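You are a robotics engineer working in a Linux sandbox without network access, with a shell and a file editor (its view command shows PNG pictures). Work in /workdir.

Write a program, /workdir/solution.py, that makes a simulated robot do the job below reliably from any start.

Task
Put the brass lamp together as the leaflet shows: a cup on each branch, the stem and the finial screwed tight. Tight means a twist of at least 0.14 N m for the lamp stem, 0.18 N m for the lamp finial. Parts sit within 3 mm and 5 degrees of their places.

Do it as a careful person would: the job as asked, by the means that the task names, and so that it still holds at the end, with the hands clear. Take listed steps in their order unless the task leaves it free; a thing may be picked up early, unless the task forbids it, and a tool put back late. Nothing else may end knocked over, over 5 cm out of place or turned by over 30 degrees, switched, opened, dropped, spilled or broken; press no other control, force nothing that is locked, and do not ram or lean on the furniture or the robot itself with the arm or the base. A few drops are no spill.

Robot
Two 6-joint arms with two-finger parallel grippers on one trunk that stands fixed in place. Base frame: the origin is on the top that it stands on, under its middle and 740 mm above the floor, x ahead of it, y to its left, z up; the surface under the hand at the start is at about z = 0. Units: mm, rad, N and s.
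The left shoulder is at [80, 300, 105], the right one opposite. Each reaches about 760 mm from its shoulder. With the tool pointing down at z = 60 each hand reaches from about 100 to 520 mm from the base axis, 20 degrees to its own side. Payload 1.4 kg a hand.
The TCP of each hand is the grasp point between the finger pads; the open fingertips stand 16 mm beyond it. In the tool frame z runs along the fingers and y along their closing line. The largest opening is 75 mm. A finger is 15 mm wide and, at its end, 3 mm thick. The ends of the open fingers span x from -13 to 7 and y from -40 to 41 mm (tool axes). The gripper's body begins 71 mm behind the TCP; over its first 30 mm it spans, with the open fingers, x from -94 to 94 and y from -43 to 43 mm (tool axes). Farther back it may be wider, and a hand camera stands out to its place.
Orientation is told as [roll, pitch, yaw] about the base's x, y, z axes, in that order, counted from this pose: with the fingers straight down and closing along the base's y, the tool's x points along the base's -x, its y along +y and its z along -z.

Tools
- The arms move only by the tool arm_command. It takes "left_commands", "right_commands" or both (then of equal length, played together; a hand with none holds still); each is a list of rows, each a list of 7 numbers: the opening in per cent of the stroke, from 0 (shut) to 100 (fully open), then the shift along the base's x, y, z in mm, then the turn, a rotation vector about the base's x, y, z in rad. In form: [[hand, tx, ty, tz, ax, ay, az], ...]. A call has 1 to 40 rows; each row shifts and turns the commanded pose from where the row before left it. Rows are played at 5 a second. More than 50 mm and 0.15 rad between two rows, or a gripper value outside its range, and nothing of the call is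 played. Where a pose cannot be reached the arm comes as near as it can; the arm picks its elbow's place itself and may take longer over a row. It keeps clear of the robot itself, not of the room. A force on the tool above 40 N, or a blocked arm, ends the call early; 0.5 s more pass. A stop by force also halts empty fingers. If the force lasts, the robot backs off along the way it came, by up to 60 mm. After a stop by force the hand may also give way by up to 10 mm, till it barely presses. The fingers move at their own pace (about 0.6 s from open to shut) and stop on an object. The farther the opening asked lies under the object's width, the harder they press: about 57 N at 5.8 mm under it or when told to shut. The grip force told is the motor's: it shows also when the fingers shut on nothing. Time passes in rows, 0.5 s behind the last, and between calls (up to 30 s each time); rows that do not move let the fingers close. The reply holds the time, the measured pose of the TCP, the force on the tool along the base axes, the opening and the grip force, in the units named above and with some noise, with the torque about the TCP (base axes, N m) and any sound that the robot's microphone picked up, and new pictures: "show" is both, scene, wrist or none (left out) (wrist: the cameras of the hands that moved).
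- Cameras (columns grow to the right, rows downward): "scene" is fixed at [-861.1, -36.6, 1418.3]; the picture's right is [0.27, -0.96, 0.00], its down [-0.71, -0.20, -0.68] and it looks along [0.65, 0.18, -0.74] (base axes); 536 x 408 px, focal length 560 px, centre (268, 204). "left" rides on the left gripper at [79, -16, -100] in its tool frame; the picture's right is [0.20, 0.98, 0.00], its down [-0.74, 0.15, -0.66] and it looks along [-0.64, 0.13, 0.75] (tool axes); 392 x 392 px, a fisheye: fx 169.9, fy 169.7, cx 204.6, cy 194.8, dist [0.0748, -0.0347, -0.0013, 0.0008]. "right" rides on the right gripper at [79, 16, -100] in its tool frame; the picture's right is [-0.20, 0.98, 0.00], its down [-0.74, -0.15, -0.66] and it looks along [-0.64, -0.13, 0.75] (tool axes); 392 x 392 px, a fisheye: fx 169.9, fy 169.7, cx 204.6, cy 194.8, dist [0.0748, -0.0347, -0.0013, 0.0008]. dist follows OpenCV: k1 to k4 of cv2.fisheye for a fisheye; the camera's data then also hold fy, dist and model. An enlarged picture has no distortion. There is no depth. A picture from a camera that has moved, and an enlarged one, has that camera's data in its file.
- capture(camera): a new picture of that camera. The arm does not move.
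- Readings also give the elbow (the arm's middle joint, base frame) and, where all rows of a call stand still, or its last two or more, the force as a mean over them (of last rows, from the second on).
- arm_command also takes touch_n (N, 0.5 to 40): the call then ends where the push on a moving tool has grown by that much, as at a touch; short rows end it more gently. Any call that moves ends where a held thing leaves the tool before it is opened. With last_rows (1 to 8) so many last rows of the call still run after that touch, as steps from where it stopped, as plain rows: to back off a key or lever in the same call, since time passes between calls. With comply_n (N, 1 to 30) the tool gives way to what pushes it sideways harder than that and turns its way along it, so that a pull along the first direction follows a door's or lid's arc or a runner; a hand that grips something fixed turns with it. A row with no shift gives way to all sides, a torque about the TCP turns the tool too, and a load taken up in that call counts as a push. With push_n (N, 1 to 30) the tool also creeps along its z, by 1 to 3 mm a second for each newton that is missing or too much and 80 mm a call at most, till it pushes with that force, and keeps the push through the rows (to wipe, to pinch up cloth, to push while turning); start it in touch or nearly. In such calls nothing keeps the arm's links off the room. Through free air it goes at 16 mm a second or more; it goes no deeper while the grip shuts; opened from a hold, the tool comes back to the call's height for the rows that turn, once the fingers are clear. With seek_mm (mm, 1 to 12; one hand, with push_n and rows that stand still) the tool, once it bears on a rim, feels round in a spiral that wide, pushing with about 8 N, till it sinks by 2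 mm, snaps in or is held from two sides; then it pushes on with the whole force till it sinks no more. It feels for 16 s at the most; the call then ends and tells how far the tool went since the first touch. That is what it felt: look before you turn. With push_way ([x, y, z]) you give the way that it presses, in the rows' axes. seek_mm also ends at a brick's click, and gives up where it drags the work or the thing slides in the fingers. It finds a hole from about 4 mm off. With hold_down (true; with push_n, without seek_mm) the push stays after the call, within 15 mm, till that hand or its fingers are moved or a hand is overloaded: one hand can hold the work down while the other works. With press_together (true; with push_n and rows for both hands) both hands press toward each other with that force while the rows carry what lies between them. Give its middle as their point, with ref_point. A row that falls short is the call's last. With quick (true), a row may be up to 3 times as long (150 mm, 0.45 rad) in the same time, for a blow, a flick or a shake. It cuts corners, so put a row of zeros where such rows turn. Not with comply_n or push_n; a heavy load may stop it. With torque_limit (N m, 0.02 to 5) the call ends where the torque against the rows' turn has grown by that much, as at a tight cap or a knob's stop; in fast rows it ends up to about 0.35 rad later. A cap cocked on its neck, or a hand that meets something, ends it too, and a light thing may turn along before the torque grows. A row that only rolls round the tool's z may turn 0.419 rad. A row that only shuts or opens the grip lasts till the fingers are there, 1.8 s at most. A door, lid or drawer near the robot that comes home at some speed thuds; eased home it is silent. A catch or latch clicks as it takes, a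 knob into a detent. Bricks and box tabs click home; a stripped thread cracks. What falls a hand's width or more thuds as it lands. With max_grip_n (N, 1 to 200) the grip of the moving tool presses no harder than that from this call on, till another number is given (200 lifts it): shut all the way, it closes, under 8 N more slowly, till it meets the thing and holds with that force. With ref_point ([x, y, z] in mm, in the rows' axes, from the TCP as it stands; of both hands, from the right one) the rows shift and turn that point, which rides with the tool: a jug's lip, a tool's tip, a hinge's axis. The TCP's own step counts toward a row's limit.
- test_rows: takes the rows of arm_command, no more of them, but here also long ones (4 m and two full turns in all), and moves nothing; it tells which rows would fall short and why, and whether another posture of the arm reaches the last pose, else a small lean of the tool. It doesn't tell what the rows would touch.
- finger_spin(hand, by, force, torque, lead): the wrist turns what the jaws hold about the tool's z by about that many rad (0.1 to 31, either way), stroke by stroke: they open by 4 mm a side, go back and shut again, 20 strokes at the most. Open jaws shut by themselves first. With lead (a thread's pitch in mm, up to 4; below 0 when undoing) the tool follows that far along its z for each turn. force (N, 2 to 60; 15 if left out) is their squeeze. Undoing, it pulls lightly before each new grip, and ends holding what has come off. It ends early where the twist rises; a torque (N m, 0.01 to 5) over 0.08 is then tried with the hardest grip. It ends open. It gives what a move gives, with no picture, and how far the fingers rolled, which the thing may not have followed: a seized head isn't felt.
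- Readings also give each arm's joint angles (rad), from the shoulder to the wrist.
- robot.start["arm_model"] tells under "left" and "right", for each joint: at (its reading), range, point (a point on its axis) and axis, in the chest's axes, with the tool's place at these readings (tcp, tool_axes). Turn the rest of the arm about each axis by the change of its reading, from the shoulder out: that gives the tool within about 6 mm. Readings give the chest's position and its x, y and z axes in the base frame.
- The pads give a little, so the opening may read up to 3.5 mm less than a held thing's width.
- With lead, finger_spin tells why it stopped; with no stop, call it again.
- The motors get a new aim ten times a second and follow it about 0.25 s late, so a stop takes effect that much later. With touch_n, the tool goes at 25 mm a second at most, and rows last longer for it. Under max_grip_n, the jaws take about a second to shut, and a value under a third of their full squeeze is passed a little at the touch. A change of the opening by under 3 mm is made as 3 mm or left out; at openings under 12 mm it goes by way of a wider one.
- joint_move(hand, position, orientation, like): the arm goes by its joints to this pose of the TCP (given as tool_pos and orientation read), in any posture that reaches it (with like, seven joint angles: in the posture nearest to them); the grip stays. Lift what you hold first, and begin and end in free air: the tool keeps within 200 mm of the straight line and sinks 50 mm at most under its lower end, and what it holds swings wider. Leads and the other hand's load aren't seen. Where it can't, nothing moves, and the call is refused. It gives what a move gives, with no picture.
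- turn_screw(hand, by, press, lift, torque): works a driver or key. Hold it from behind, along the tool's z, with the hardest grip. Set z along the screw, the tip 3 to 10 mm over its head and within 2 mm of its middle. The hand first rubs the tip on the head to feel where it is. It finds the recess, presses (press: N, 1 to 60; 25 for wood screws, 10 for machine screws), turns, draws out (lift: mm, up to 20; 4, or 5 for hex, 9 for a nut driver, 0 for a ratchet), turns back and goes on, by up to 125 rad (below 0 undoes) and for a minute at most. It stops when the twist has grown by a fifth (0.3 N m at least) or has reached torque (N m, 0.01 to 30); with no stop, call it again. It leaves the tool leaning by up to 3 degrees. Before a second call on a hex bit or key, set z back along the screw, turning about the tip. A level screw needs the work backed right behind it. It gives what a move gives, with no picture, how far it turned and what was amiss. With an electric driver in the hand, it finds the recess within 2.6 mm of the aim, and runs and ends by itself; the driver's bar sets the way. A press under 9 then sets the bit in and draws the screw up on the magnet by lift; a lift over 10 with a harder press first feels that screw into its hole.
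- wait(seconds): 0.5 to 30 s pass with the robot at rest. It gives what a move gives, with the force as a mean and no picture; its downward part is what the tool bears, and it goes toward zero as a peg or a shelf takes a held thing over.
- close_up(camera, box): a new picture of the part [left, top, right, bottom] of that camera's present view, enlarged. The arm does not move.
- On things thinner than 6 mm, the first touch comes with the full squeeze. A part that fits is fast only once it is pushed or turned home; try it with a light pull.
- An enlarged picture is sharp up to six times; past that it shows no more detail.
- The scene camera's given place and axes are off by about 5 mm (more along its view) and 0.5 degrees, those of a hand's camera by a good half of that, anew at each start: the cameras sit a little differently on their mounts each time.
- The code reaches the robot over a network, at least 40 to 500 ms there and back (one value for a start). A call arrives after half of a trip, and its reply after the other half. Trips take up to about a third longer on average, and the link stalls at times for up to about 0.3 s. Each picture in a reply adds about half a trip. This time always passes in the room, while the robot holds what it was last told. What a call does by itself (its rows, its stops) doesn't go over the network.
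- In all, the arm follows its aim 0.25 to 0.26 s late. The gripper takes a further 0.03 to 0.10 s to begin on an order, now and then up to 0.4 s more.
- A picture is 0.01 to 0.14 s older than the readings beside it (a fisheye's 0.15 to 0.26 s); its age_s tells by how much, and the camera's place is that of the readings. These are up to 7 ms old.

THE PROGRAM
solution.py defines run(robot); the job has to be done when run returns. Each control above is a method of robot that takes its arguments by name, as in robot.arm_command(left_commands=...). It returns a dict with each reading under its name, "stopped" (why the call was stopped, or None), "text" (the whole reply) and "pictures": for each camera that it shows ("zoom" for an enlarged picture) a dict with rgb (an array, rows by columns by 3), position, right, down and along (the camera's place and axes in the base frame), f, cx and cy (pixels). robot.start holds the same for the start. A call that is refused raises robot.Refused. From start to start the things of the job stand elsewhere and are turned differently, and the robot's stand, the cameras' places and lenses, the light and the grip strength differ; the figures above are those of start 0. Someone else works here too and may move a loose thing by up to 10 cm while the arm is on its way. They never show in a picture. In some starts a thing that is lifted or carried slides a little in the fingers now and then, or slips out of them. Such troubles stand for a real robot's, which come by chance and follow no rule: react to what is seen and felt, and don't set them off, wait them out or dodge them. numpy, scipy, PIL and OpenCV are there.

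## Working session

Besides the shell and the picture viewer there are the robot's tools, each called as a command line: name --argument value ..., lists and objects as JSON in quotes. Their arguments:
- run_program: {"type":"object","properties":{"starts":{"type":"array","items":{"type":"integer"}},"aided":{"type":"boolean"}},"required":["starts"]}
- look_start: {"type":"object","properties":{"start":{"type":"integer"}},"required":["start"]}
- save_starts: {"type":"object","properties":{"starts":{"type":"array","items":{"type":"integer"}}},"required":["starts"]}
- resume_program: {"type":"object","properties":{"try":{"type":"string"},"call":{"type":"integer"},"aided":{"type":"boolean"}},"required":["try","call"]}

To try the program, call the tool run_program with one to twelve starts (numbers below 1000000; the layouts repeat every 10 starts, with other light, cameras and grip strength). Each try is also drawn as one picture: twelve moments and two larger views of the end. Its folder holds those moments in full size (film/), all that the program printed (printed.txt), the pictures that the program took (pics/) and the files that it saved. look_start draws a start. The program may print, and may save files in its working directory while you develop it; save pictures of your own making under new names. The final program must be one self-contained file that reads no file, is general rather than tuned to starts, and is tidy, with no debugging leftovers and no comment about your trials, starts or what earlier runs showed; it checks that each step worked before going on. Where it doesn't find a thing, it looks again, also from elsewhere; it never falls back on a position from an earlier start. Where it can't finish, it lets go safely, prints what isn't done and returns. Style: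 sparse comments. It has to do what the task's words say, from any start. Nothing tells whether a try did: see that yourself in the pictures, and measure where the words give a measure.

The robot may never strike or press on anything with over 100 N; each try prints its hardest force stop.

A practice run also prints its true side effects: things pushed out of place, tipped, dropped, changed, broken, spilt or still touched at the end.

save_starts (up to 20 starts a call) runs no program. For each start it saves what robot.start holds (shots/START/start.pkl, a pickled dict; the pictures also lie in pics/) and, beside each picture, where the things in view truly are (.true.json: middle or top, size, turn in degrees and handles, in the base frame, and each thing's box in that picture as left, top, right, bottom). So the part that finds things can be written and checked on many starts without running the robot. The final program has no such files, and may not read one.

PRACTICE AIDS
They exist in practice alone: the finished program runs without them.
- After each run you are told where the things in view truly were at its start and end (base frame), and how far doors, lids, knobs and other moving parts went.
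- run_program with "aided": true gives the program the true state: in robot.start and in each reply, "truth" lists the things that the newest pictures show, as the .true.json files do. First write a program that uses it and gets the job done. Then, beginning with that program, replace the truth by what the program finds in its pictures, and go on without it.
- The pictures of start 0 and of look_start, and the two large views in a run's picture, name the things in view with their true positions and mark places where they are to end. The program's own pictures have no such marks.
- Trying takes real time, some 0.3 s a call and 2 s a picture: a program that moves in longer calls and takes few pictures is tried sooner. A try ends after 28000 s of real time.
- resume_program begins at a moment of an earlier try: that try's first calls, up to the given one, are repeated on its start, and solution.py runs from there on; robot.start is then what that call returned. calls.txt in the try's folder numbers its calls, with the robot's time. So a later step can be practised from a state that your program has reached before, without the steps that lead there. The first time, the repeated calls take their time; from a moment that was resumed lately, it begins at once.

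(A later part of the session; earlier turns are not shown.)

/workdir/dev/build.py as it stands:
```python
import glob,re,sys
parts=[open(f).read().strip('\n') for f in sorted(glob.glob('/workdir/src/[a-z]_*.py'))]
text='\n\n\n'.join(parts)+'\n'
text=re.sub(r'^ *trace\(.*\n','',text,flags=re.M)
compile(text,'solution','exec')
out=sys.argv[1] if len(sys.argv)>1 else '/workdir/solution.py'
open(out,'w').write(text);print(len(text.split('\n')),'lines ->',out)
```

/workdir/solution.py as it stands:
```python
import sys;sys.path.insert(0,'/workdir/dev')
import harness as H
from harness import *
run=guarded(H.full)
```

run_program --starts '[176,180,181,182,183,184,185,186,187,188,189,196]' --aided true

```text
start 176: the program ran to its end; ended at 1764 s after 1087 calls; force stops 0; side effects: none; picture: runs/049_start176/film.png
truly, at the start (base frame, mm): lamp foot middle [330.0, 50.0, 60.0], turned -90.0 degrees; lamp branch middle [240.0, 342.0, 29.0], turned 172.0 degrees; oil cup middle [144.0, -121.0, 16.0], turned -124.0 degrees; lamp branch middle [137.0, 202.0, 21.0], turned -143.0 degrees; oil cup middle [169.0, 40.0, 16.0], turned 6.0 degrees; lamp branch middle [447.0, 286.0, 21.0], turned 63.0 degrees; oil cup middle [428.0, -344.0, 16.0], turned 90.0 degrees; lamp branch middle [231.0, 150.0, 21.0], turned 90.0 degrees; oil cup middle [369.0, -140.0, 16.0], turned -160.0 degrees; lamp branch middle [484.0, 5.0, 21.0], turned 133.0 degrees; oil cup middle [306.0, -223.0, 16.0], turned -156.0 degrees; drip dish middle [463.0, 93.0, 5.0], turned -134.0 degrees; ball spacer middle [473.0, 411.0, 11.0], turned 76.0 degrees; oil bowl middle [537.0, -231.0, 11.0], turned -99.0 degrees; lamp stem middle [304.0, 486.0, 14.0], turned 135.0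 degrees; lamp finial middle [455.0, 179.0, 13.0], turned 93.0 degrees
truly, at the end (base frame, mm): lamp foot middle [330.0, 50.0, 60.0], turned -90.0 degrees; lamp branch middle [288.0, 107.0, 112.0], turned 126.0 degrees; oil cup middle [267.0, 137.0, 138.0], turned -77.0 degrees; lamp branch middle [397.0, 29.0, 112.0], turned -18.0 degrees; oil cup middle [394.0, 137.0, 138.0], turned 17.0 degrees; lamp branch middle [329.0, -20.0, 112.0], turned -90.0 degrees; oil cup middle [328.0, -57.0, 138.0], turned 135.0 degrees; lamp branch middle [371.0, 107.0, 112.0], turned 54.0 degrees; oil cup middle [432.0, 17.0, 138.0], turned -145.0 degrees; lamp branch middle [263.0, 29.0, 112.0], turned -162.0 degrees; drip dish middle [329.0, 50.0, 189.0], turned -92.0 degrees; ball spacer middle [330.0, 50.0, 205.0], turned 19.0 degrees; oil bowl middle [330.0, 50.0, 227.0], turned -67.0 degrees; lamp stem middle [330.0, 50.0, 179.0], turned 145.0 degrees; lamp finial middle [330.0, 50.0, 267.0], turned 16.0 degrees; branch holder middle [270.0, 320.0, 13.0], turned -90.0 degrees
calls 1087 time 1764 real 2418 cpu 101; #167 the branch has moved; The lamp is assembled.

start 180: the program ran to its end; ended at 1656 s after 1086 calls; force stops 0; side effects: none; picture: runs/049_start180/film.png
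truly, at the start (base frame, mm): lamp foot middle [308.0, 136.0, 60.0], turned -49.0 degrees; lamp branch middle [548.0, 587.0, 21.0], turned 178.0 degrees; oil cup middle [133.0, 213.0, 16.0], turned 168.0 degrees; lamp branch middle [466.0, 520.0, 21.0], turned 7.0 degrees; oil cup middle [82.0, 129.0, 16.0], turned 149.0 degrees; lamp branch middle [743.0, 301.0, 21.0], turned -32.0 degrees; oil cup middle [1.0, 158.0, 16.0], turned 125.0 degrees; lamp branch middle [493.0, 162.0, 21.0], turned 145.0 degrees; oil cup middle [268.0, 323.0, 16.0], turned 103.0 degrees; lamp branch middle [406.0, 261.0, 21.0], turned -14.0 degrees; oil cup middle [216.0, 4.0, 16.0], turned 156.0 degrees; drip dish middle [253.0, -74.0, 5.0], turned -59.0 degrees; ball spacer middle [619.0, 288.0, 11.0], turned -93.0 degrees; oil bowl middle [100.0, -123.0, 11.0], turned 107.0 degrees; lamp stem middle [326.0, -46.0, 15.0], turned -147.0 degrees; lamp finial middle [668.0, 524.0, 13.0], turned -32.0 degrees
truly, at the end (base frame, mm): lamp foot middle [308.0, 136.0, 60.0], turned -49.0 degrees; lamp branch middle [302.0, 206.0, 112.0], turned 95.0 degrees; oil cup middle [377.0, 54.0, 138.0], turned 178.0 degrees; lamp branch middle [272.0, 76.0, 112.0], turned -121.0 degrees; oil cup middle [406.0, 178.0, 138.0], turned -176.0 degrees; lamp branch middle [353.0, 83.0, 112.0], turned -49.0 degrees; oil cup middle [204.0, 161.0, 138.0], turned -104.0 degrees; lamp branch middle [239.0, 152.0, 112.0], turned 167.0 degrees; oil cup middle [253.0, 44.0, 138.0], turned 24.0 degrees; lamp branch middle [372.0, 164.0, 112.0], turned 23.0 degrees; oil cup middle [299.0, 243.0, 138.0], turned 124.0 degrees; drip dish middle [307.0, 136.0, 189.0], turned -32.0 degrees; ball spacer middle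 [308.0, 136.0, 205.0], turned -127.0 degrees; oil bowl middle [308.0, 136.0, 227.0], turned 164.0 degrees; lamp stem middle [308.0, 136.0, 179.0], turned 133.0 degrees; lamp finial middle [308.0, 136.0, 267.0], turned -78.0 degrees
calls 1086 time 1656 real 2287 cpu 98; The lamp is assembled.

start 181: the program ran to its end; ended at 1357 s after 1145 calls; force stops 0; side effects: none; picture: runs/049_start181/film.png
truly, at the start (base frame, mm): lamp foot middle [394.0, 198.0, 60.0], turned 35.0 degrees; lamp branch middle [422.0, 603.0, 21.0], turned 58.0 degrees; oil cup middle [-80.0, 120.0, 16.0], turned -152.0 degrees; lamp branch middle [532.0, 228.0, 21.0], turned 132.0 degrees; oil cup middle [207.0, 312.0, 16.0], turned 102.0 degrees; lamp branch middle [293.0, 430.0, 21.0], turned -180.0 degrees; oil cup middle [84.0, -128.0, 16.0], turned 40.0 degrees; lamp branch middle [497.0, 686.0, 21.0], turned -22.0 degrees; oil cup middle [223.0, 172.0, 16.0], turned 141.0 degrees; lamp branch middle [690.0, 283.0, 21.0], turned -50.0 degrees; oil cup middle [76.0, 159.0, 16.0], turned 65.0 degrees; drip dish middle [146.0, 224.0, 5.0], turned -121.0 degrees; ball spacer middle [351.0, 328.0, 11.0], turned -4.0 degrees; oil bowl middle [255.0, -11.0, 11.0], turned -112.0 degrees; lamp stem middle [431.0, 76.0, 14.0], turned 42.0 degrees; lamp finial middle [674.0, 535.0, 13.0], turned -148.0 degrees
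truly, at the end (base frame, mm): lamp foot middle [394.0, 198.0, 60.0], turned 35.0 degrees; lamp branch middle [452.0, 238.0, 112.0], turned 35.0 degrees; oil cup middle [363.0, 301.0, 138.0], turned -24.0 degrees; lamp branch middle [324.0, 199.0, 112.0], turned 179.0 degrees; oil cup middle [287.0, 200.0, 138.0], turned 30.0 degrees; lamp branch middle [374.0, 265.0, 112.0], turned 107.0 degrees; oil cup middle [483.0, 259.0, 138.0], turned 134.0 degrees; lamp branch middle [372.0, 131.0, 112.0], turned -109.0 degrees; oil cup middle [480.0, 133.0, 138.0], turned 117.0 degrees; lamp branch middle [451.0, 155.0, 112.0], turned -37.0 degrees; oil cup middle [360.0, 96.0, 138.0], turned -128.0 degrees; drip dish middle [394.0, 198.0, 189.0], turned -86.0 degrees; ball spacer middle [394.0, 198.0, 205.0], turned 39.0 degrees; oil bowl middle [395.0, 198.0, 227.0], turned -75.0 degrees; lamp stem middle [394.0, 198.0, 179.0], turned 133.0 degrees; lamp finial middle [394.0, 198.0, 267.0], turned 49.0 degrees
calls 1145 time 1356 real 2179 cpu 126; #760 the spacer is not where it was; The lamp is assembled.

start 182: the program ran to its end; ended at 1304 s after 1015 calls; force stops 0; side effects: none; picture: runs/049_start182/film.png
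truly, at the start (base frame, mm): lamp foot middle [389.0, 156.0, 60.0], turned -137.0 degrees; lamp branch middle [796.0, 356.0, 21.0], turned 41.0 degrees; oil cup middle [230.0, 98.0, 16.0], turned 23.0 degrees; lamp branch middle [333.0, 360.0, 21.0], turned 20.0 degrees; oil cup middle [179.0, 227.0, 16.0], turned -7.0 degrees; lamp branch middle [576.0, 158.0, 21.0], turned 150.0 degrees; oil cup middle [181.0, -152.0, 16.0], turned -161.0 degrees; lamp branch middle [663.0, 507.0, 21.0], turned -67.0 degrees; oil cup middle [432.0, 15.0, 16.0], turned 38.0 degrees; lamp branch middle [446.0, 287.0, 21.0], turned 113.0 degrees; oil cup middle [286.0, 257.0, 16.0], turned 97.0 degrees; drip dish middle [295.0, -29.0, 5.0], turned 180.0 degrees; ball spacer middle [406.0, 488.0, 11.0], turned -175.0 degrees; oil bowl middle [266.0, -239.0, 11.0], turned 81.0 degrees; lamp stem middle [690.0, 349.0, 14.0], turned -113.0 degrees; lamp finial middle [806.0, 266.0, 13.0], turned -18.0 degrees
truly, at the end (base frame, mm): lamp foot middle [390.0, 156.0, 60.0], turned -138.0 degrees; lamp branch middle [460.0, 164.0, 112.0], turned 6.0 degrees; oil cup middle [497.0, 168.0, 138.0], turned 40.0 degrees; lamp branch middle [404.0, 225.0, 112.0], turned 78.0 degrees; oil cup middle [296.0, 210.0, 138.0], turned -45.0 degrees; lamp branch middle [329.0, 191.0, 112.0], turned 150.0 degrees; oil cup middle [434.0, 58.0, 138.0], turned -117.0 degrees; lamp branch middle [419.0, 92.0, 112.0], turned -66.0 degrees; oil cup middle [310.0, 84.0, 138.0], turned 15.0 degrees; lamp branch middle [338.0, 109.0, 112.0], turned -138.0 degrees; oil cup middle [412.0, 261.0, 138.0], turned 150.0 degrees; drip dish middle [390.0, 156.0, 189.0], turned -151.0 degrees; ball spacer middle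 [390.0, 155.0, 205.0], turned 132.0 degrees; oil bowl middle [390.0, 156.0, 227.0], turned 129.0 degrees; lamp stem middle [390.0, 156.0, 179.0], turned 58.0 degrees; lamp finial middle [390.0, 156.0, 267.0], turned -81.0 degrees
calls 1015 time 1302 real 2101 cpu 93; The lamp is assembled.

start 183: the program ran to its end; ended at 1270 s after 1058 calls; force stops 0; side effects: none; picture: runs/049_start183/film.png
truly, at the start (base frame, mm): lamp foot middle [437.0, 208.0, 60.0], turned 131.0 degrees; lamp branch middle [435.0, 518.0, 21.0], turned -107.0 degrees; oil cup middle [127.0, 80.0, 16.0], turned -47.0 degrees; lamp branch middle [772.0, 394.0, 21.0], turned 146.0 degrees; oil cup middle [429.0, 6.0, 16.0], turned 128.0 degrees; lamp branch middle [740.0, 250.0, 21.0], turned 91.0 degrees; oil cup middle [30.0, 126.0, 16.0], turned 13.0 degrees; lamp branch middle [332.0, 267.0, 21.0], turned -144.0 degrees; oil cup middle [183.0, 136.0, 16.0], turned 63.0 degrees; lamp branch middle [595.0, 280.0, 9.0], turned -167.0 degrees; oil cup middle [239.0, 94.0, 16.0], turned -44.0 degrees; drip dish middle [127.0, -117.0, 5.0], turned -103.0 degrees; ball spacer middle [386.0, 370.0, 11.0], turned -149.0 degrees; oil bowl middle [258.0, -171.0, 11.0], turned 148.0 degrees; lamp stem middle [337.0, 135.0, 14.0], turned -45.0 degrees; lamp finial middle [586.0, 121.0, 13.0], turned -58.0 degrees
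truly, at the end (base frame, mm): lamp foot middle [436.0, 208.0, 60.0], turned 130.0 degrees; lamp branch middle [371.0, 181.0, 112.0], turned -158.0 degrees; oil cup middle [337.0, 167.0, 138.0], turned -3.0 degrees; lamp branch middle [391.0, 261.0, 112.0], turned 130.0 degrees; oil cup middle [445.0, 101.0, 138.0], turned 137.0 degrees; lamp branch middle [473.0, 268.0, 112.0], turned 58.0 degrees; oil cup middle [493.0, 299.0, 138.0], turned 79.0 degrees; lamp branch middle [442.0, 138.0, 112.0], turned -86.0 degrees; oil cup middle [367.0, 289.0, 138.0], turned 98.0 degrees; lamp branch middle [505.0, 191.0, 112.0], turned -14.0 degrees; oil cup middle [541.0, 182.0, 138.0], turned -16.0 degrees; drip dish middle [436.0, 208.0, 189.0], turned -102.0 degrees; ball spacer middle [436.0, 207.0, 205.0], turned -179.0 degrees; oil bowl middle [437.0, 208.0, 227.0], turned -152.0 degrees; lamp stem middle [436.0, 208.0, 179.0], turned 158.0 degrees; lamp finial middle [436.0, 208.0, 267.0], turned 80.0 degrees
calls 1058 time 1269 real 2084 cpu 84; #670 the dish is not where it was; The lamp is assembled.

start 184: the program ran to its end; ended at 1766 s after 1105 calls; force stops 0; side effects: none; picture: runs/049_start184/film.png
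truly, at the start (base frame, mm): lamp foot middle [410.0, 156.0, 60.0], turned -135.0 degrees; lamp branch middle [761.0, 364.0, 21.0], turned 141.0 degrees; oil cup middle [268.0, 168.0, 16.0], turned -120.0 degrees; lamp branch middle [662.0, 557.0, 21.0], turned 123.0 degrees; oil cup middle [200.0, -144.0, 16.0], turned -149.0 degrees; lamp branch middle [519.0, 485.0, 21.0], turned -35.0 degrees; oil cup middle [207.0, 235.0, 16.0], turned -72.0 degrees; lamp branch middle [564.0, 154.0, 21.0], turned -42.0 degrees; oil cup middle [490.0, 37.0, 16.0], turned -65.0 degrees; lamp branch middle [252.0, 334.0, 21.0], turned -14.0 degrees; oil cup middle [251.0, -1.0, 16.0], turned 158.0 degrees; drip dish middle [338.0, 256.0, 5.0], turned -28.0 degrees; ball spacer middle [420.0, 487.0, 11.0], turned 59.0 degrees; oil bowl middle [321.0, -226.0, 11.0], turned 125.0 degrees; lamp stem middle [482.0, 243.0, 16.0], turned 113.0 degrees; lamp finial middle [663.0, 269.0, 13.0], turned 142.0 degrees
truly, at the end (base frame, mm): lamp foot middle [410.0, 156.0, 60.0], turned -135.0 degrees; lamp branch middle [442.0, 93.0, 112.0], turned -63.0 degrees; oil cup middle [517.0, 172.0, 138.0], turned -164.0 degrees; lamp branch middle [422.0, 225.0, 112.0], turned 81.0 degrees; oil cup middle [459.0, 59.0, 138.0], turned -111.0 degrees; lamp branch middle [480.0, 167.0, 112.0], turned 9.0 degrees; oil cup middle [315.0, 206.0, 138.0], turned -103.0 degrees; lamp branch middle [360.0, 106.0, 112.0], turned -135.0 degrees; oil cup middle [428.0, 261.0, 138.0], turned -105.0 degrees; lamp branch middle [348.0, 188.0, 112.0], turned 153.0 degrees; oil cup middle [335.0, 80.0, 138.0], turned 173.0 degrees; drip dish middle [411.0, 156.0, 189.0], turned 51.0 degrees; ball spacer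 middle [410.0, 155.0, 205.0], turned 1.0 degrees; oil bowl middle [411.0, 156.0, 227.0], turned 160.0 degrees; lamp stem middle [410.0, 156.0, 179.0], turned -159.0 degrees; lamp finial middle [410.0, 156.0, 267.0], turned 60.0 degrees
calls 1105 time 1760 real 2477 cpu 114; The lamp is assembled.

start 185: the program ran to its end; ended at 1344 s after 1008 calls; force stops 0; side effects: none; picture: runs/049_start185/film.png
truly, at the start (base frame, mm): lamp foot middle [382.0, 190.0, 60.0], turned -138.0 degrees; lamp branch middle [703.0, 477.0, 21.0], turned -128.0 degrees; oil cup middle [486.0, 56.0, 16.0], turned -71.0 degrees; lamp branch middle [320.0, 344.0, 21.0], turned -33.0 degrees; oil cup middle [295.0, 3.0, 16.0], turned 52.0 degrees; lamp branch middle [494.0, 243.0, 21.0], turned -40.0 degrees; oil cup middle [110.0, 133.0, 16.0], turned 123.0 degrees; lamp branch middle [530.0, 455.0, 34.0], turned -109.0 degrees; oil cup middle [249.0, 269.0, 16.0], turned 35.0 degrees; lamp branch middle [620.0, 373.0, 21.0], turned -134.0 degrees; oil cup middle [122.0, -66.0, 16.0], turned 128.0 degrees; drip dish middle [250.0, 142.0, 5.0], turned -140.0 degrees; ball spacer middle [557.0, 130.0, 11.0], turned -76.0 degrees; oil bowl middle [177.0, 35.0, 11.0], turned 36.0 degrees; lamp stem middle [419.0, 493.0, 14.0], turned 5.0 degrees; lamp finial middle [800.0, 355.0, 13.0], turned -137.0 degrees
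truly, at the end (base frame, mm): lamp foot middle [382.0, 190.0, 60.0], turned -138.0 degrees; lamp branch middle [330.0, 143.0, 112.0], turned -138.0 degrees; oil cup middle [303.0, 118.0, 138.0], turned -100.0 degrees; lamp branch middle [396.0, 259.0, 112.0], turned 78.0 degrees; oil cup middle [404.0, 296.0, 138.0], turned 108.0 degrees; lamp branch middle [452.0, 198.0, 112.0], turned 6.0 degrees; oil cup middle [289.0, 243.0, 138.0], turned 158.0 degrees; lamp branch middle [411.0, 126.0, 112.0], turned -66.0 degrees; oil cup middle [489.0, 202.0, 138.0], turned 72.0 degrees; lamp branch middle [321.0, 225.0, 112.0], turned 150.0 degrees; oil cup middle [427.0, 93.0, 138.0], turned 173.0 degrees; drip dish middle [383.0, 191.0, 189.0], turned -146.0 degrees; ball spacer middle [383.0, 190.0, 205.0], turned -117.0 degrees; oil bowl middle [383.0, 190.0, 227.0], turned 81.0 degrees; lamp stem middle [382.0, 190.0, 179.0], turned 152.0 degrees; lamp finial middle [382.0, 190.0, 267.0], turned 82.0 degrees
calls 1008 time 1342 real 2099 cpu 90; #115 the branch has moved; The lamp is assembled.

start 186: the program ran to its end; ended at 1303 s after 1113 calls; force stops 0; side effects: none; picture: runs/049_start186/film.png
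truly, at the start (base frame, mm): lamp foot middle [330.0, 50.0, 60.0], turned -90.0 degrees; lamp branch middle [240.0, 342.0, 29.0], turned 172.0 degrees; oil cup middle [144.0, -121.0, 16.0], turned -124.0 degrees; lamp branch middle [137.0, 202.0, 21.0], turned -143.0 degrees; oil cup middle [169.0, 40.0, 16.0], turned 6.0 degrees; lamp branch middle [447.0, 286.0, 21.0], turned 63.0 degrees; oil cup middle [428.0, -344.0, 16.0], turned 90.0 degrees; lamp branch middle [231.0, 150.0, 21.0], turned 90.0 degrees; oil cup middle [369.0, -140.0, 16.0], turned -160.0 degrees; lamp branch middle [484.0, 5.0, 21.0], turned 133.0 degrees; oil cup middle [306.0, -223.0, 16.0], turned -156.0 degrees; drip dish middle [463.0, 93.0, 5.0], turned -134.0 degrees; ball spacer middle [473.0, 411.0, 11.0], turned 76.0 degrees; oil bowl middle [537.0, -231.0, 11.0], turned -99.0 degrees; lamp stem middle [304.0, 486.0, 14.0], turned 135.0 degrees; lamp finial middle [455.0, 179.0, 13.0], turned 93.0 degrees
truly, at the end (base frame, mm): lamp foot middle [330.0, 50.0, 60.0], turned -90.0 degrees; lamp branch middle [289.0, 107.0, 112.0], turned 126.0 degrees; oil cup middle [267.0, 137.0, 138.0], turned -83.0 degrees; lamp branch middle [329.0, -20.0, 112.0], turned -90.0 degrees; oil cup middle [228.0, 18.0, 138.0], turned -10.0 degrees; lamp branch middle [397.0, 28.0, 112.0], turned -18.0 degrees; oil cup middle [329.0, -57.0, 138.0], turned 130.0 degrees; lamp branch middle [371.0, 107.0, 112.0], turned 54.0 degrees; oil cup middle [393.0, 137.0, 138.0], turned -136.0 degrees; lamp branch middle [263.0, 29.0, 112.0], turned -162.0 degrees; oil cup middle [432.0, 16.0, 138.0], turned -127.0 degrees; drip dish middle [330.0, 50.0, 189.0], turned -100.0 degrees; ball spacer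 middle [330.0, 50.0, 205.0], turned 7.0 degrees; oil bowl middle [330.0, 50.0, 227.0], turned -63.0 degrees; lamp stem middle [330.0, 50.0, 179.0], turned 138.0 degrees; lamp finial middle [330.0, 50.0, 267.0], turned 25.0 degrees
calls 1113 time 1303 real 2140 cpu 99; #187 the branch has moved; The lamp is assembled.

start 187: the program ran to its end; ended at 1296 s after 1112 calls; force stops 0; side effects: none; picture: runs/049_start187/film.png
truly, at the start (base frame, mm): lamp foot middle [339.0, 156.0, 60.0], turned -135.0 degrees; oil cup middle [297.0, 270.0, 16.0], turned -46.0 degrees; lamp branch middle [306.0, 468.0, 21.0], turned 16.0 degrees; oil cup middle [109.0, -62.0, 16.0], turned -65.0 degrees; lamp branch middle [707.0, 249.0, 21.0], turned -53.0 degrees; oil cup middle [124.0, 173.0, 16.0], turned 162.0 degrees; lamp branch middle [210.0, 234.0, 21.0], turned 98.0 degrees; oil cup middle [397.0, 1.0, 16.0], turned -178.0 degrees; lamp branch middle [563.0, 190.0, 21.0], turned 98.0 degrees; oil cup middle [154.0, 20.0, 16.0], turned -54.0 degrees; drip dish middle [288.0, -65.0, 5.0], turned 128.0 degrees; ball spacer middle [479.0, 132.0, 11.0], turned -94.0 degrees; oil bowl middle [308.0, -226.0, 11.0], turned 46.0 degrees; lamp stem middle [586.0, 306.0, 14.0], turned 11.0 degrees; lamp finial middle [445.0, 217.0, 13.0], turned 102.0 degrees; branch holder middle [488.0, 389.0, 13.0], turned -135.0 degrees
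truly, at the end (base frame, mm): lamp foot middle [339.0, 156.0, 60.0], turned -135.0 degrees; lamp branch middle [277.0, 188.0, 112.0], turned 153.0 degrees; oil cup middle [388.0, 60.0, 138.0], turned -81.0 degrees; lamp branch middle [409.0, 167.0, 112.0], turned 9.0 degrees; oil cup middle [446.0, 172.0, 138.0], turned -2.0 degrees; lamp branch middle [371.0, 93.0, 112.0], turned -63.0 degrees; oil cup middle [263.0, 81.0, 138.0], turned 143.0 degrees; lamp branch middle [350.0, 225.0, 112.0], turned 81.0 degrees; oil cup middle [357.0, 262.0, 138.0], turned -134.0 degrees; lamp branch middle [289.0, 106.0, 112.0], turned -135.0 degrees; oil cup middle [245.0, 205.0, 138.0], turned -10.0 degrees; drip dish middle [339.0, 156.0, 189.0], turned 156.0 degrees; ball spacer middle [340.0, 156.0, 205.0], turned -22.0 degrees; oil bowl middle [340.0, 156.0, 227.0], turned 81.0 degrees; lamp stem middle [339.0, 156.0, 179.0], turned -173.0 degrees; lamp finial middle [339.0, 156.0, 267.0], turned 104.0 degrees
calls 1112 time 1296 real 2143 cpu 107; #423 stopped in row 5 (left hand): the held thing left the tool; the commanded pose is now the measured one; #831 stopped in row 6 (left hand): the held thing left the tool; the commanded pose is now the measured one; The lamp is assembled.

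start 188: the program ran to its end; ended at 1268 s after 1009 calls; force stops 0; side effects: none; picture: runs/049_start188/film.png
truly, at the start (base frame, mm): lamp foot middle [344.0, 216.0, 60.0], turned 137.0 degrees; lamp branch middle [652.0, 345.0, 21.0], turned 66.0 degrees; oil cup middle [192.0, 261.0, 16.0], turned -113.0 degrees; lamp branch middle [373.0, 353.0, 21.0], turned 132.0 degrees; oil cup middle [-34.0, 148.0, 16.0], turned -26.0 degrees; lamp branch middle [449.0, 302.0, 21.0], turned 39.0 degrees; oil cup middle [140.0, -12.0, 16.0], turned 55.0 degrees; lamp branch middle [615.0, 607.0, 21.0], turned -64.0 degrees; oil cup middle [162.0, 131.0, 16.0], turned 170.0 degrees; lamp branch middle [180.0, 377.0, 21.0], turned 114.0 degrees; oil cup middle [197.0, -104.0, 16.0], turned -78.0 degrees; drip dish middle [518.0, 270.0, 5.0], turned 71.0 degrees; ball spacer middle [281.0, 307.0, 11.0], turned -102.0 degrees; oil bowl middle [276.0, 57.0, 11.0], turned 51.0 degrees; lamp stem middle [386.0, 38.0, 14.0], turned -122.0 degrees; lamp finial middle [274.0, 435.0, 13.0], turned -2.0 degrees
truly, at the end (base frame, mm): lamp foot middle [344.0, 217.0, 60.0], turned 137.0 degrees; lamp branch middle [374.0, 280.0, 112.0], turned 65.0 degrees; oil cup middle [250.0, 165.0, 138.0], turned -82.0 degrees; lamp branch middle [283.0, 183.0, 112.0], turned -151.0 degrees; oil cup middle [451.0, 204.0, 138.0], turned 51.0 degrees; lamp branch middle [358.0, 147.0, 112.0], turned -79.0 degrees; oil cup middle [364.0, 112.0, 138.0], turned 95.0 degrees; lamp branch middle [414.0, 208.0, 112.0], turned -7.0 degrees; oil cup middle [390.0, 314.0, 138.0], turned -155.0 degrees; lamp branch middle [293.0, 265.0, 112.0], turned 137.0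 degrees; oil cup middle [266.0, 291.0, 138.0], turned -4.0 degrees; drip dish middle [345.0, 217.0, 189.0], turned 86.0 degrees; ball spacer middle [345.0, 216.0, 205.0], turned -167.0 degrees; oil bowl middle [345.0, 216.0, 227.0], turned 70.0 degrees; lamp stem middle [344.0, 217.0, 179.0], turned 175.0 degrees; lamp finial middle [344.0, 217.0, 267.0], turned 24.0 degrees
calls 1009 time 1266 real 2006 cpu 78; The lamp is assembled.

start 189: the program ran to its end; ended at 1449 s after 1161 calls; force stops 0; side effects: none; picture: runs/049_start189/film.png
truly, at the start (base frame, mm): lamp foot middle [365.0, 209.0, 60.0], turned 38.0 degrees; lamp branch middle [599.0, 278.0, 21.0], turned 52.0 degrees; oil cup middle [398.0, 79.0, 16.0], turned -53.0 degrees; lamp branch middle [648.0, 492.0, 21.0], turned 140.0 degrees; oil cup middle [22.0, -115.0, 16.0], turned 21.0 degrees; lamp branch middle [306.0, 396.0, 21.0], turned -46.0 degrees; oil cup middle [106.0, -25.0, 16.0], turned -73.0 degrees; lamp branch middle [212.0, 341.0, 21.0], turned -41.0 degrees; oil cup middle [219.0, -12.0, 16.0], turned 123.0 degrees; lamp branch middle [713.0, 387.0, 21.0], turned 32.0 degrees; oil cup middle [-11.0, 129.0, 16.0], turned -47.0 degrees; drip dish middle [530.0, 165.0, 5.0], turned 82.0 degrees; ball spacer middle [340.0, 12.0, 11.0], turned 65.0 degrees; oil bowl middle [295.0, -229.0, 11.0], turned -124.0 degrees; lamp stem middle [214.0, 208.0, 14.0], turned 144.0 degrees; lamp finial middle [624.0, 208.0, 13.0], turned 129.0 degrees
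truly, at the end (base frame, mm): lamp foot middle [364.0, 209.0, 60.0], turned 38.0 degrees; lamp branch middle [423.0, 170.0, 112.0], turned -34.0 degrees; oil cup middle [328.0, 310.0, 138.0], turned -155.0 degrees; lamp branch middle [340.0, 276.0, 112.0], turned 110.0 degrees; oil cup middle [257.0, 206.0, 138.0], turned 43.0 degrees; lamp branch middle [294.0, 207.0, 112.0], turned -178.0 degrees; oil cup middle [450.0, 276.0, 138.0], turned 54.0 degrees; lamp branch middle [345.0, 142.0, 112.0], turned -106.0 degrees; oil cup middle [453.0, 149.0, 138.0], turned 155.0 degrees; lamp branch middle [420.0, 253.0, 112.0], turned 38.0 degrees; oil cup middle [336.0, 106.0, 138.0], turned 9.0 degrees; drip dish middle [365.0, 209.0, 189.0], turned 136.0 degrees; ball spacer middle [365.0, 209.0, 205.0], turned 88.0 degrees; oil bowl middle [365.0, 209.0, 227.0], turned -89.0 degrees; lamp stem middle [364.0, 209.0, 179.0], turned -170.0 degrees; lamp finial middle [364.0, 209.0, 267.0], turned 49.0 degrees
calls 1161 time 1448 real 2234 cpu 126; The lamp is assembled.

start 196: the program ran to its end; ended at 1514 s after 1089 calls; force stops 0; side effects: none; picture: runs/049_start196/film.png
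truly, at the start (base frame, mm): lamp foot middle [330.0, 50.0, 60.0], turned -90.0 degrees; lamp branch middle [240.0, 342.0, 29.0], turned 172.0 degrees; oil cup middle [144.0, -121.0, 16.0], turned -124.0 degrees; lamp branch middle [137.0, 202.0, 21.0], turned -143.0 degrees; oil cup middle [169.0, 40.0, 16.0], turned 6.0 degrees; lamp branch middle [447.0, 286.0, 21.0], turned 63.0 degrees; oil cup middle [428.0, -344.0, 16.0], turned 90.0 degrees; lamp branch middle [231.0, 150.0, 21.0], turned 90.0 degrees; oil cup middle [369.0, -140.0, 16.0], turned -160.0 degrees; lamp branch middle [484.0, 5.0, 21.0], turned 133.0 degrees; oil cup middle [306.0, -223.0, 16.0], turned -156.0 degrees; drip dish middle [463.0, 93.0, 5.0], turned -134.0 degrees; ball spacer middle [473.0, 411.0, 11.0], turned 76.0 degrees; oil bowl middle [537.0, -231.0, 11.0], turned -99.0 degrees; lamp stem middle [304.0, 486.0, 14.0], turned 135.0 degrees; lamp finial middle [455.0, 179.0, 13.0], turned 93.0 degrees
truly, at the end (base frame, mm): lamp foot middle [330.0, 50.0, 60.0], turned -90.0 degrees; lamp branch middle [289.0, 108.0, 112.0], turned 126.0 degrees; oil cup middle [393.0, 137.0, 138.0], turned -67.0 degrees; lamp branch middle [397.0, 29.0, 112.0], turned -18.0 degrees; oil cup middle [432.0, 17.0, 138.0], turned -1.0 degrees; lamp branch middle [329.0, -20.0, 112.0], turned -90.0 degrees; oil cup middle [228.0, 18.0, 138.0], turned 156.0 degrees; lamp branch middle [371.0, 107.0, 112.0], turned 54.0 degrees; oil cup middle [329.0, -58.0, 138.0], turned -176.0 degrees; lamp branch middle [263.0, 29.0, 112.0], turned -162.0 degrees; oil cup middle [268.0, 138.0, 138.0], turned -124.0 degrees; drip dish middle [330.0, 49.0, 189.0], turned -96.0 degrees; ball spacer middle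 [330.0, 49.0, 205.0], turned 12.0 degrees; oil bowl middle [329.0, 50.0, 227.0], turned -60.0 degrees; lamp stem middle [330.0, 50.0, 179.0], turned 138.0 degrees; lamp finial middle [330.0, 50.0, 267.0], turned 23.0 degrees
calls 1089 time 1514 real 2241 cpu 107; #140 the branch has moved; #540 stopped in row 5 (right hand): the held thing left the tool; the commanded pose is now the measured one; The lamp is assembled.
```

```bash
cd /workdir; python dev/build.py dev/built_3.py; grep "placed cup\|audit cup" runs/049_start176/trace.txt | cut -c1-120; ls runs/049_start176/film | tail -4; ls runs/049_start176/pics | sort -n | tail -14 | grep png
```

```text
2652 lines -> dev/built_3.py
#402 placed cup True [0.59 0.51 0.01]
#441 placed cup True [0.68 0.62 0.01]
#482 placed cup True [0.69 0.61 0.  ]
#515 placed cup True [0.05 0.71 0.01]
#595 placed cup True [0.47 0.34 0.01]
#1075 audit cup [436.  21. 138.] True [0.67 0.4  0.01]
#1076 audit cup [272. 141. 138.] True [0.71 0.04 0.  ]
#1080 audit cup [232.  21. 138.] True [0.67 0.51 0.01]
#1081 audit cup [333. -54. 138.] True [0.72 0.01 0.01]
#1085 audit cup [398. 141. 138.] True [0.28 0.55 0.  ]
08_1703s.png
09_1712s.png
10_1732s.png
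11_1764s.png
1132_zoom.png
1133_zoom.png
1134_zoom.png
1137_zoom.png
1138_zoom.png
1139_zoom.png
1142_zoom.png
```

View /workdir/runs/049_start176/film.png

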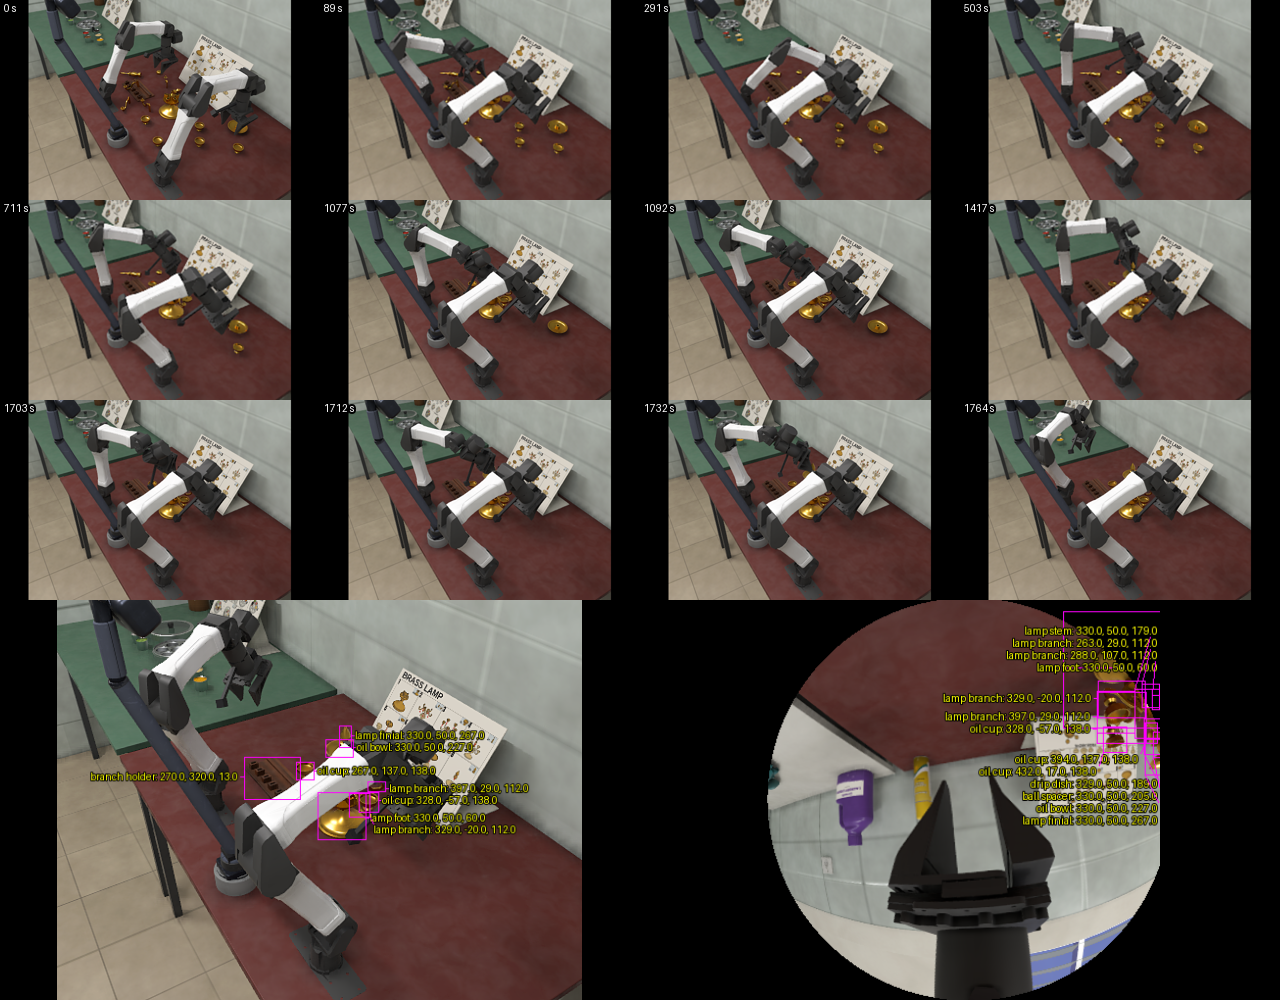

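```bash
cd /workdir && python dev/build.py dev/built_3_check.py && cmp dev/built_3_check.py dev/built_3.py && echo same; cp dev/built_3.py solution.py && python -m py_compile solution.py && wc -l solution.py && grep -n -i -E "trace|debug|truth|open\(|pickle|imwrite|start [0-9]|run [0-9]" solution.py | head -20; python -m pyflakes solution.py 2>&1 | head; ls runs | tail -5
```

```text
2652 lines -> dev/built_3_check.py
same
2651 solution.py
547:        if not .33 < best.quality < .63 or np.trace(best.info @ doubt) < 2 * best.count:
921:    def open(self, opening):
1614:        arm.open(max(stop.opening(g, leg.i), arm.width + 6))
1706:    arm.open(arm.width + PLAY - 2)
1805:        arm.open(opening)
2559:            arm.open(arm.width + PLAY)
python3.13: No module named pyflakes
049_start186
049_start187
049_start188
049_start189
049_start196
```

```bash
cd /workdir; grep -n "def park" -A75 solution.py | head -160
```

```text
1345:def park(world, arm, least=0., places=()):
1346-    """Folds an arm up out of the way of the lamp and these places, swung round by at least least."""
1347-    q = np.array([(a, *rest) for a in np.arange(-120, 121, 15) * DEG for rest in FOLDED])
1348-    q = q[(Space(world, arm).clearance(q, arm.opening, far=45) > 40) & (np.abs(q[:, 0] - arm.q[0]) >= least)]
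1349-    balls = arm.balls(q, arm.opening)
1350-    busy = np.array([world.focus, world.other(arm).base.T[:3, 3] / 3 + [150, 0, 0]])
1351-    room = norm(balls[:, :, None, :2] - busy[:, :2]).min((1, 2))
1352-    cost = [hiding(world, b) for b in balls] - np.minimum(room, 300) / 200 + .3 * np.abs(q[:, 0])
1353-    cost -= .15 * (np.abs(q - arm.q).max(1) < .1)
1354-    for place in places:
1355-        cost += 3 * np.maximum(1 - crowding(balls, place) / 150, 0)
1356-    if len(q) and np.abs(arm.q - q[np.argmin(cost)]).max() > .1:
1357-        go_to_any(world, arm, q[np.argsort(cost)])
1358-
1359-
1360-def make_room(world, arm, *places):
1361-    """Parks the other arm if it is near these places or hides the lamp."""
1362-    other = world.other(arm)
1363-    way = np.vstack([beads(arm.base.T[:3, 3], p, 50) for p in places])
1364-    balls = other.balls(other.q, other.width)
1365-    near = cdist(balls[:2 * len(FINGER) + len(PALM), :2], way[:, :2]).min() < 200 or min(crowding(balls, p) for p in places) < 120
1366-    if near or hiding(world, balls) > .3:
1367-        park(world, other, places=places)
1368-
1369-
1370-def settle(arm, goal, tolerance=.5, tries=4):
1371-    """Brings the tool to the true pose goal in short, slow steps."""
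1372-    miss = np.inf
1373-    for _ in range(tries):
1374-        must(arm.glide(goal, mm=2.5, rad=.03, trust=.7))
1375-        before, miss = miss, norm(arm.T[:3, 3] - goal[:3, 3])
1376-        if miss < tolerance:
1377-            break
1378-        if miss > max(before, 5):
1379-            raise Trouble('something is in the way')
1380-
1381-
1382-# ---------------------------------------------------------------- choosing grasps
1383-
1384-# where a part may be pinched: point, closing line, width, how far the faces reach round the point, merit
1385-PINCHES = dict(
1386-    branch=[((0, 0, 39), EY, 5.6, 5, 6), ((21, 0, 39), EY, 5.6, 3, 2), ((76.3, 0, 24), EY, 5.6, 3, -2),
1387-            ((76.3, 0, 24), EX, 7.4, 2, -3), ((0, 0, 22), EX, 13.7, 2.5, -1),
1388-            ((21, 0, 39.3), EZ, 7.4, 2, -2), ((59, 0, 11.8), EZ, 7.3, 2.5, -2)]
1389-    + [((76.3, 0, 36), rz(a * DEG) @ EX, 22, 0, -abs(a) / 20) for a in (-60, -30, 0, 30, 60, 90)]
1390-    + [((76.3, 0, 43.5), rz(a * DEG) @ EX, 7.1, .5, -5) for a in range(0, 180, 45)],
1391-    cup=[((0, 0, 28.5), EY, 45.5, 3, 4), ((0, 0, 3), EY, 23.8, 2, -6)],
1392-    dish=[((0, 0, 6), EY, 59, 3, 4)],
1393-    spacer=[((0, 0, 11), EY, 35.8, 3, 4), ((8, 0, 11), EZ, 22, 2, -3)],
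1394-    bowl=[((0, 0, 16), EY, 22, 2, 4)],
1395-    stem=[((0, 0, 46), EY, 29, 2, 4), ((0, 0, 74), EY, 27.8, 1, 0), ((0, 0, 6), EY, 32, 2, -4), ((0, 0, 100), EY, 7, 1, -9)],
1396-    finial=[((0, 0, 8), EY, 26, 2, 4), ((0, 0, 32), EY, 23.6, 1, 1), ((0, 0, 29), EZ, 58, 1, -7)],
1397-)
1398-# where on the pads: point in the tool's frame, its distance from their edges, merit
1399-PADS = (((0, 0, 4), 7.3, 2), ((2, 0, 9), 5.3, 1), ((-2, 0, 9), 5.3, .7), ((3.5, 0, 12.3), 3.5, -1), ((-3.5, 0, 12.3), 3.5, -1.3),
1400-        ((4, 0, 14.3), 1.7, -4))
1401-SPINS = np.array([pose(rz(a)) for a in np.arange(0, 360, 10) * DEG])
1402-SKEWS = np.array([-12, 12, -24, 24]) * DEG
1403-CORNERS = np.array([(7.3, 0, 16, 1), (-7.3, 0, 16, 1), (-92, 0, -50, 1)])
1404-PLAY = 16.
1405-
1406-
1407-class Grasps:
1408-    """Tool poses G in a part's frame that pinch it."""
1409-
1410-    def __init__(self, kind, G, width, merit, flat, taken=False):
1411-        self.kind, self.taken = kind, taken
1412-        self.G, self.width, self.merit, self.flat = map(np.array, (G, width, merit, flat))
1413-
1414-
1415-def grasps_of(kind):
1416-    rows, tree = [], TREES[kind]
1417-    for point, closing, width, slack, merit in PINCHES[kind]:
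1418-        balls = hand_balls(width + 7, np.array([79, 0, -100]))
1419-        for line in (closing, -closing) if kind == 'branch' or closing is EZ else (closing,):
1420-            for a in np.arange(0, 360, 5 if closing[0] == 1 else 10) * DEG:
```

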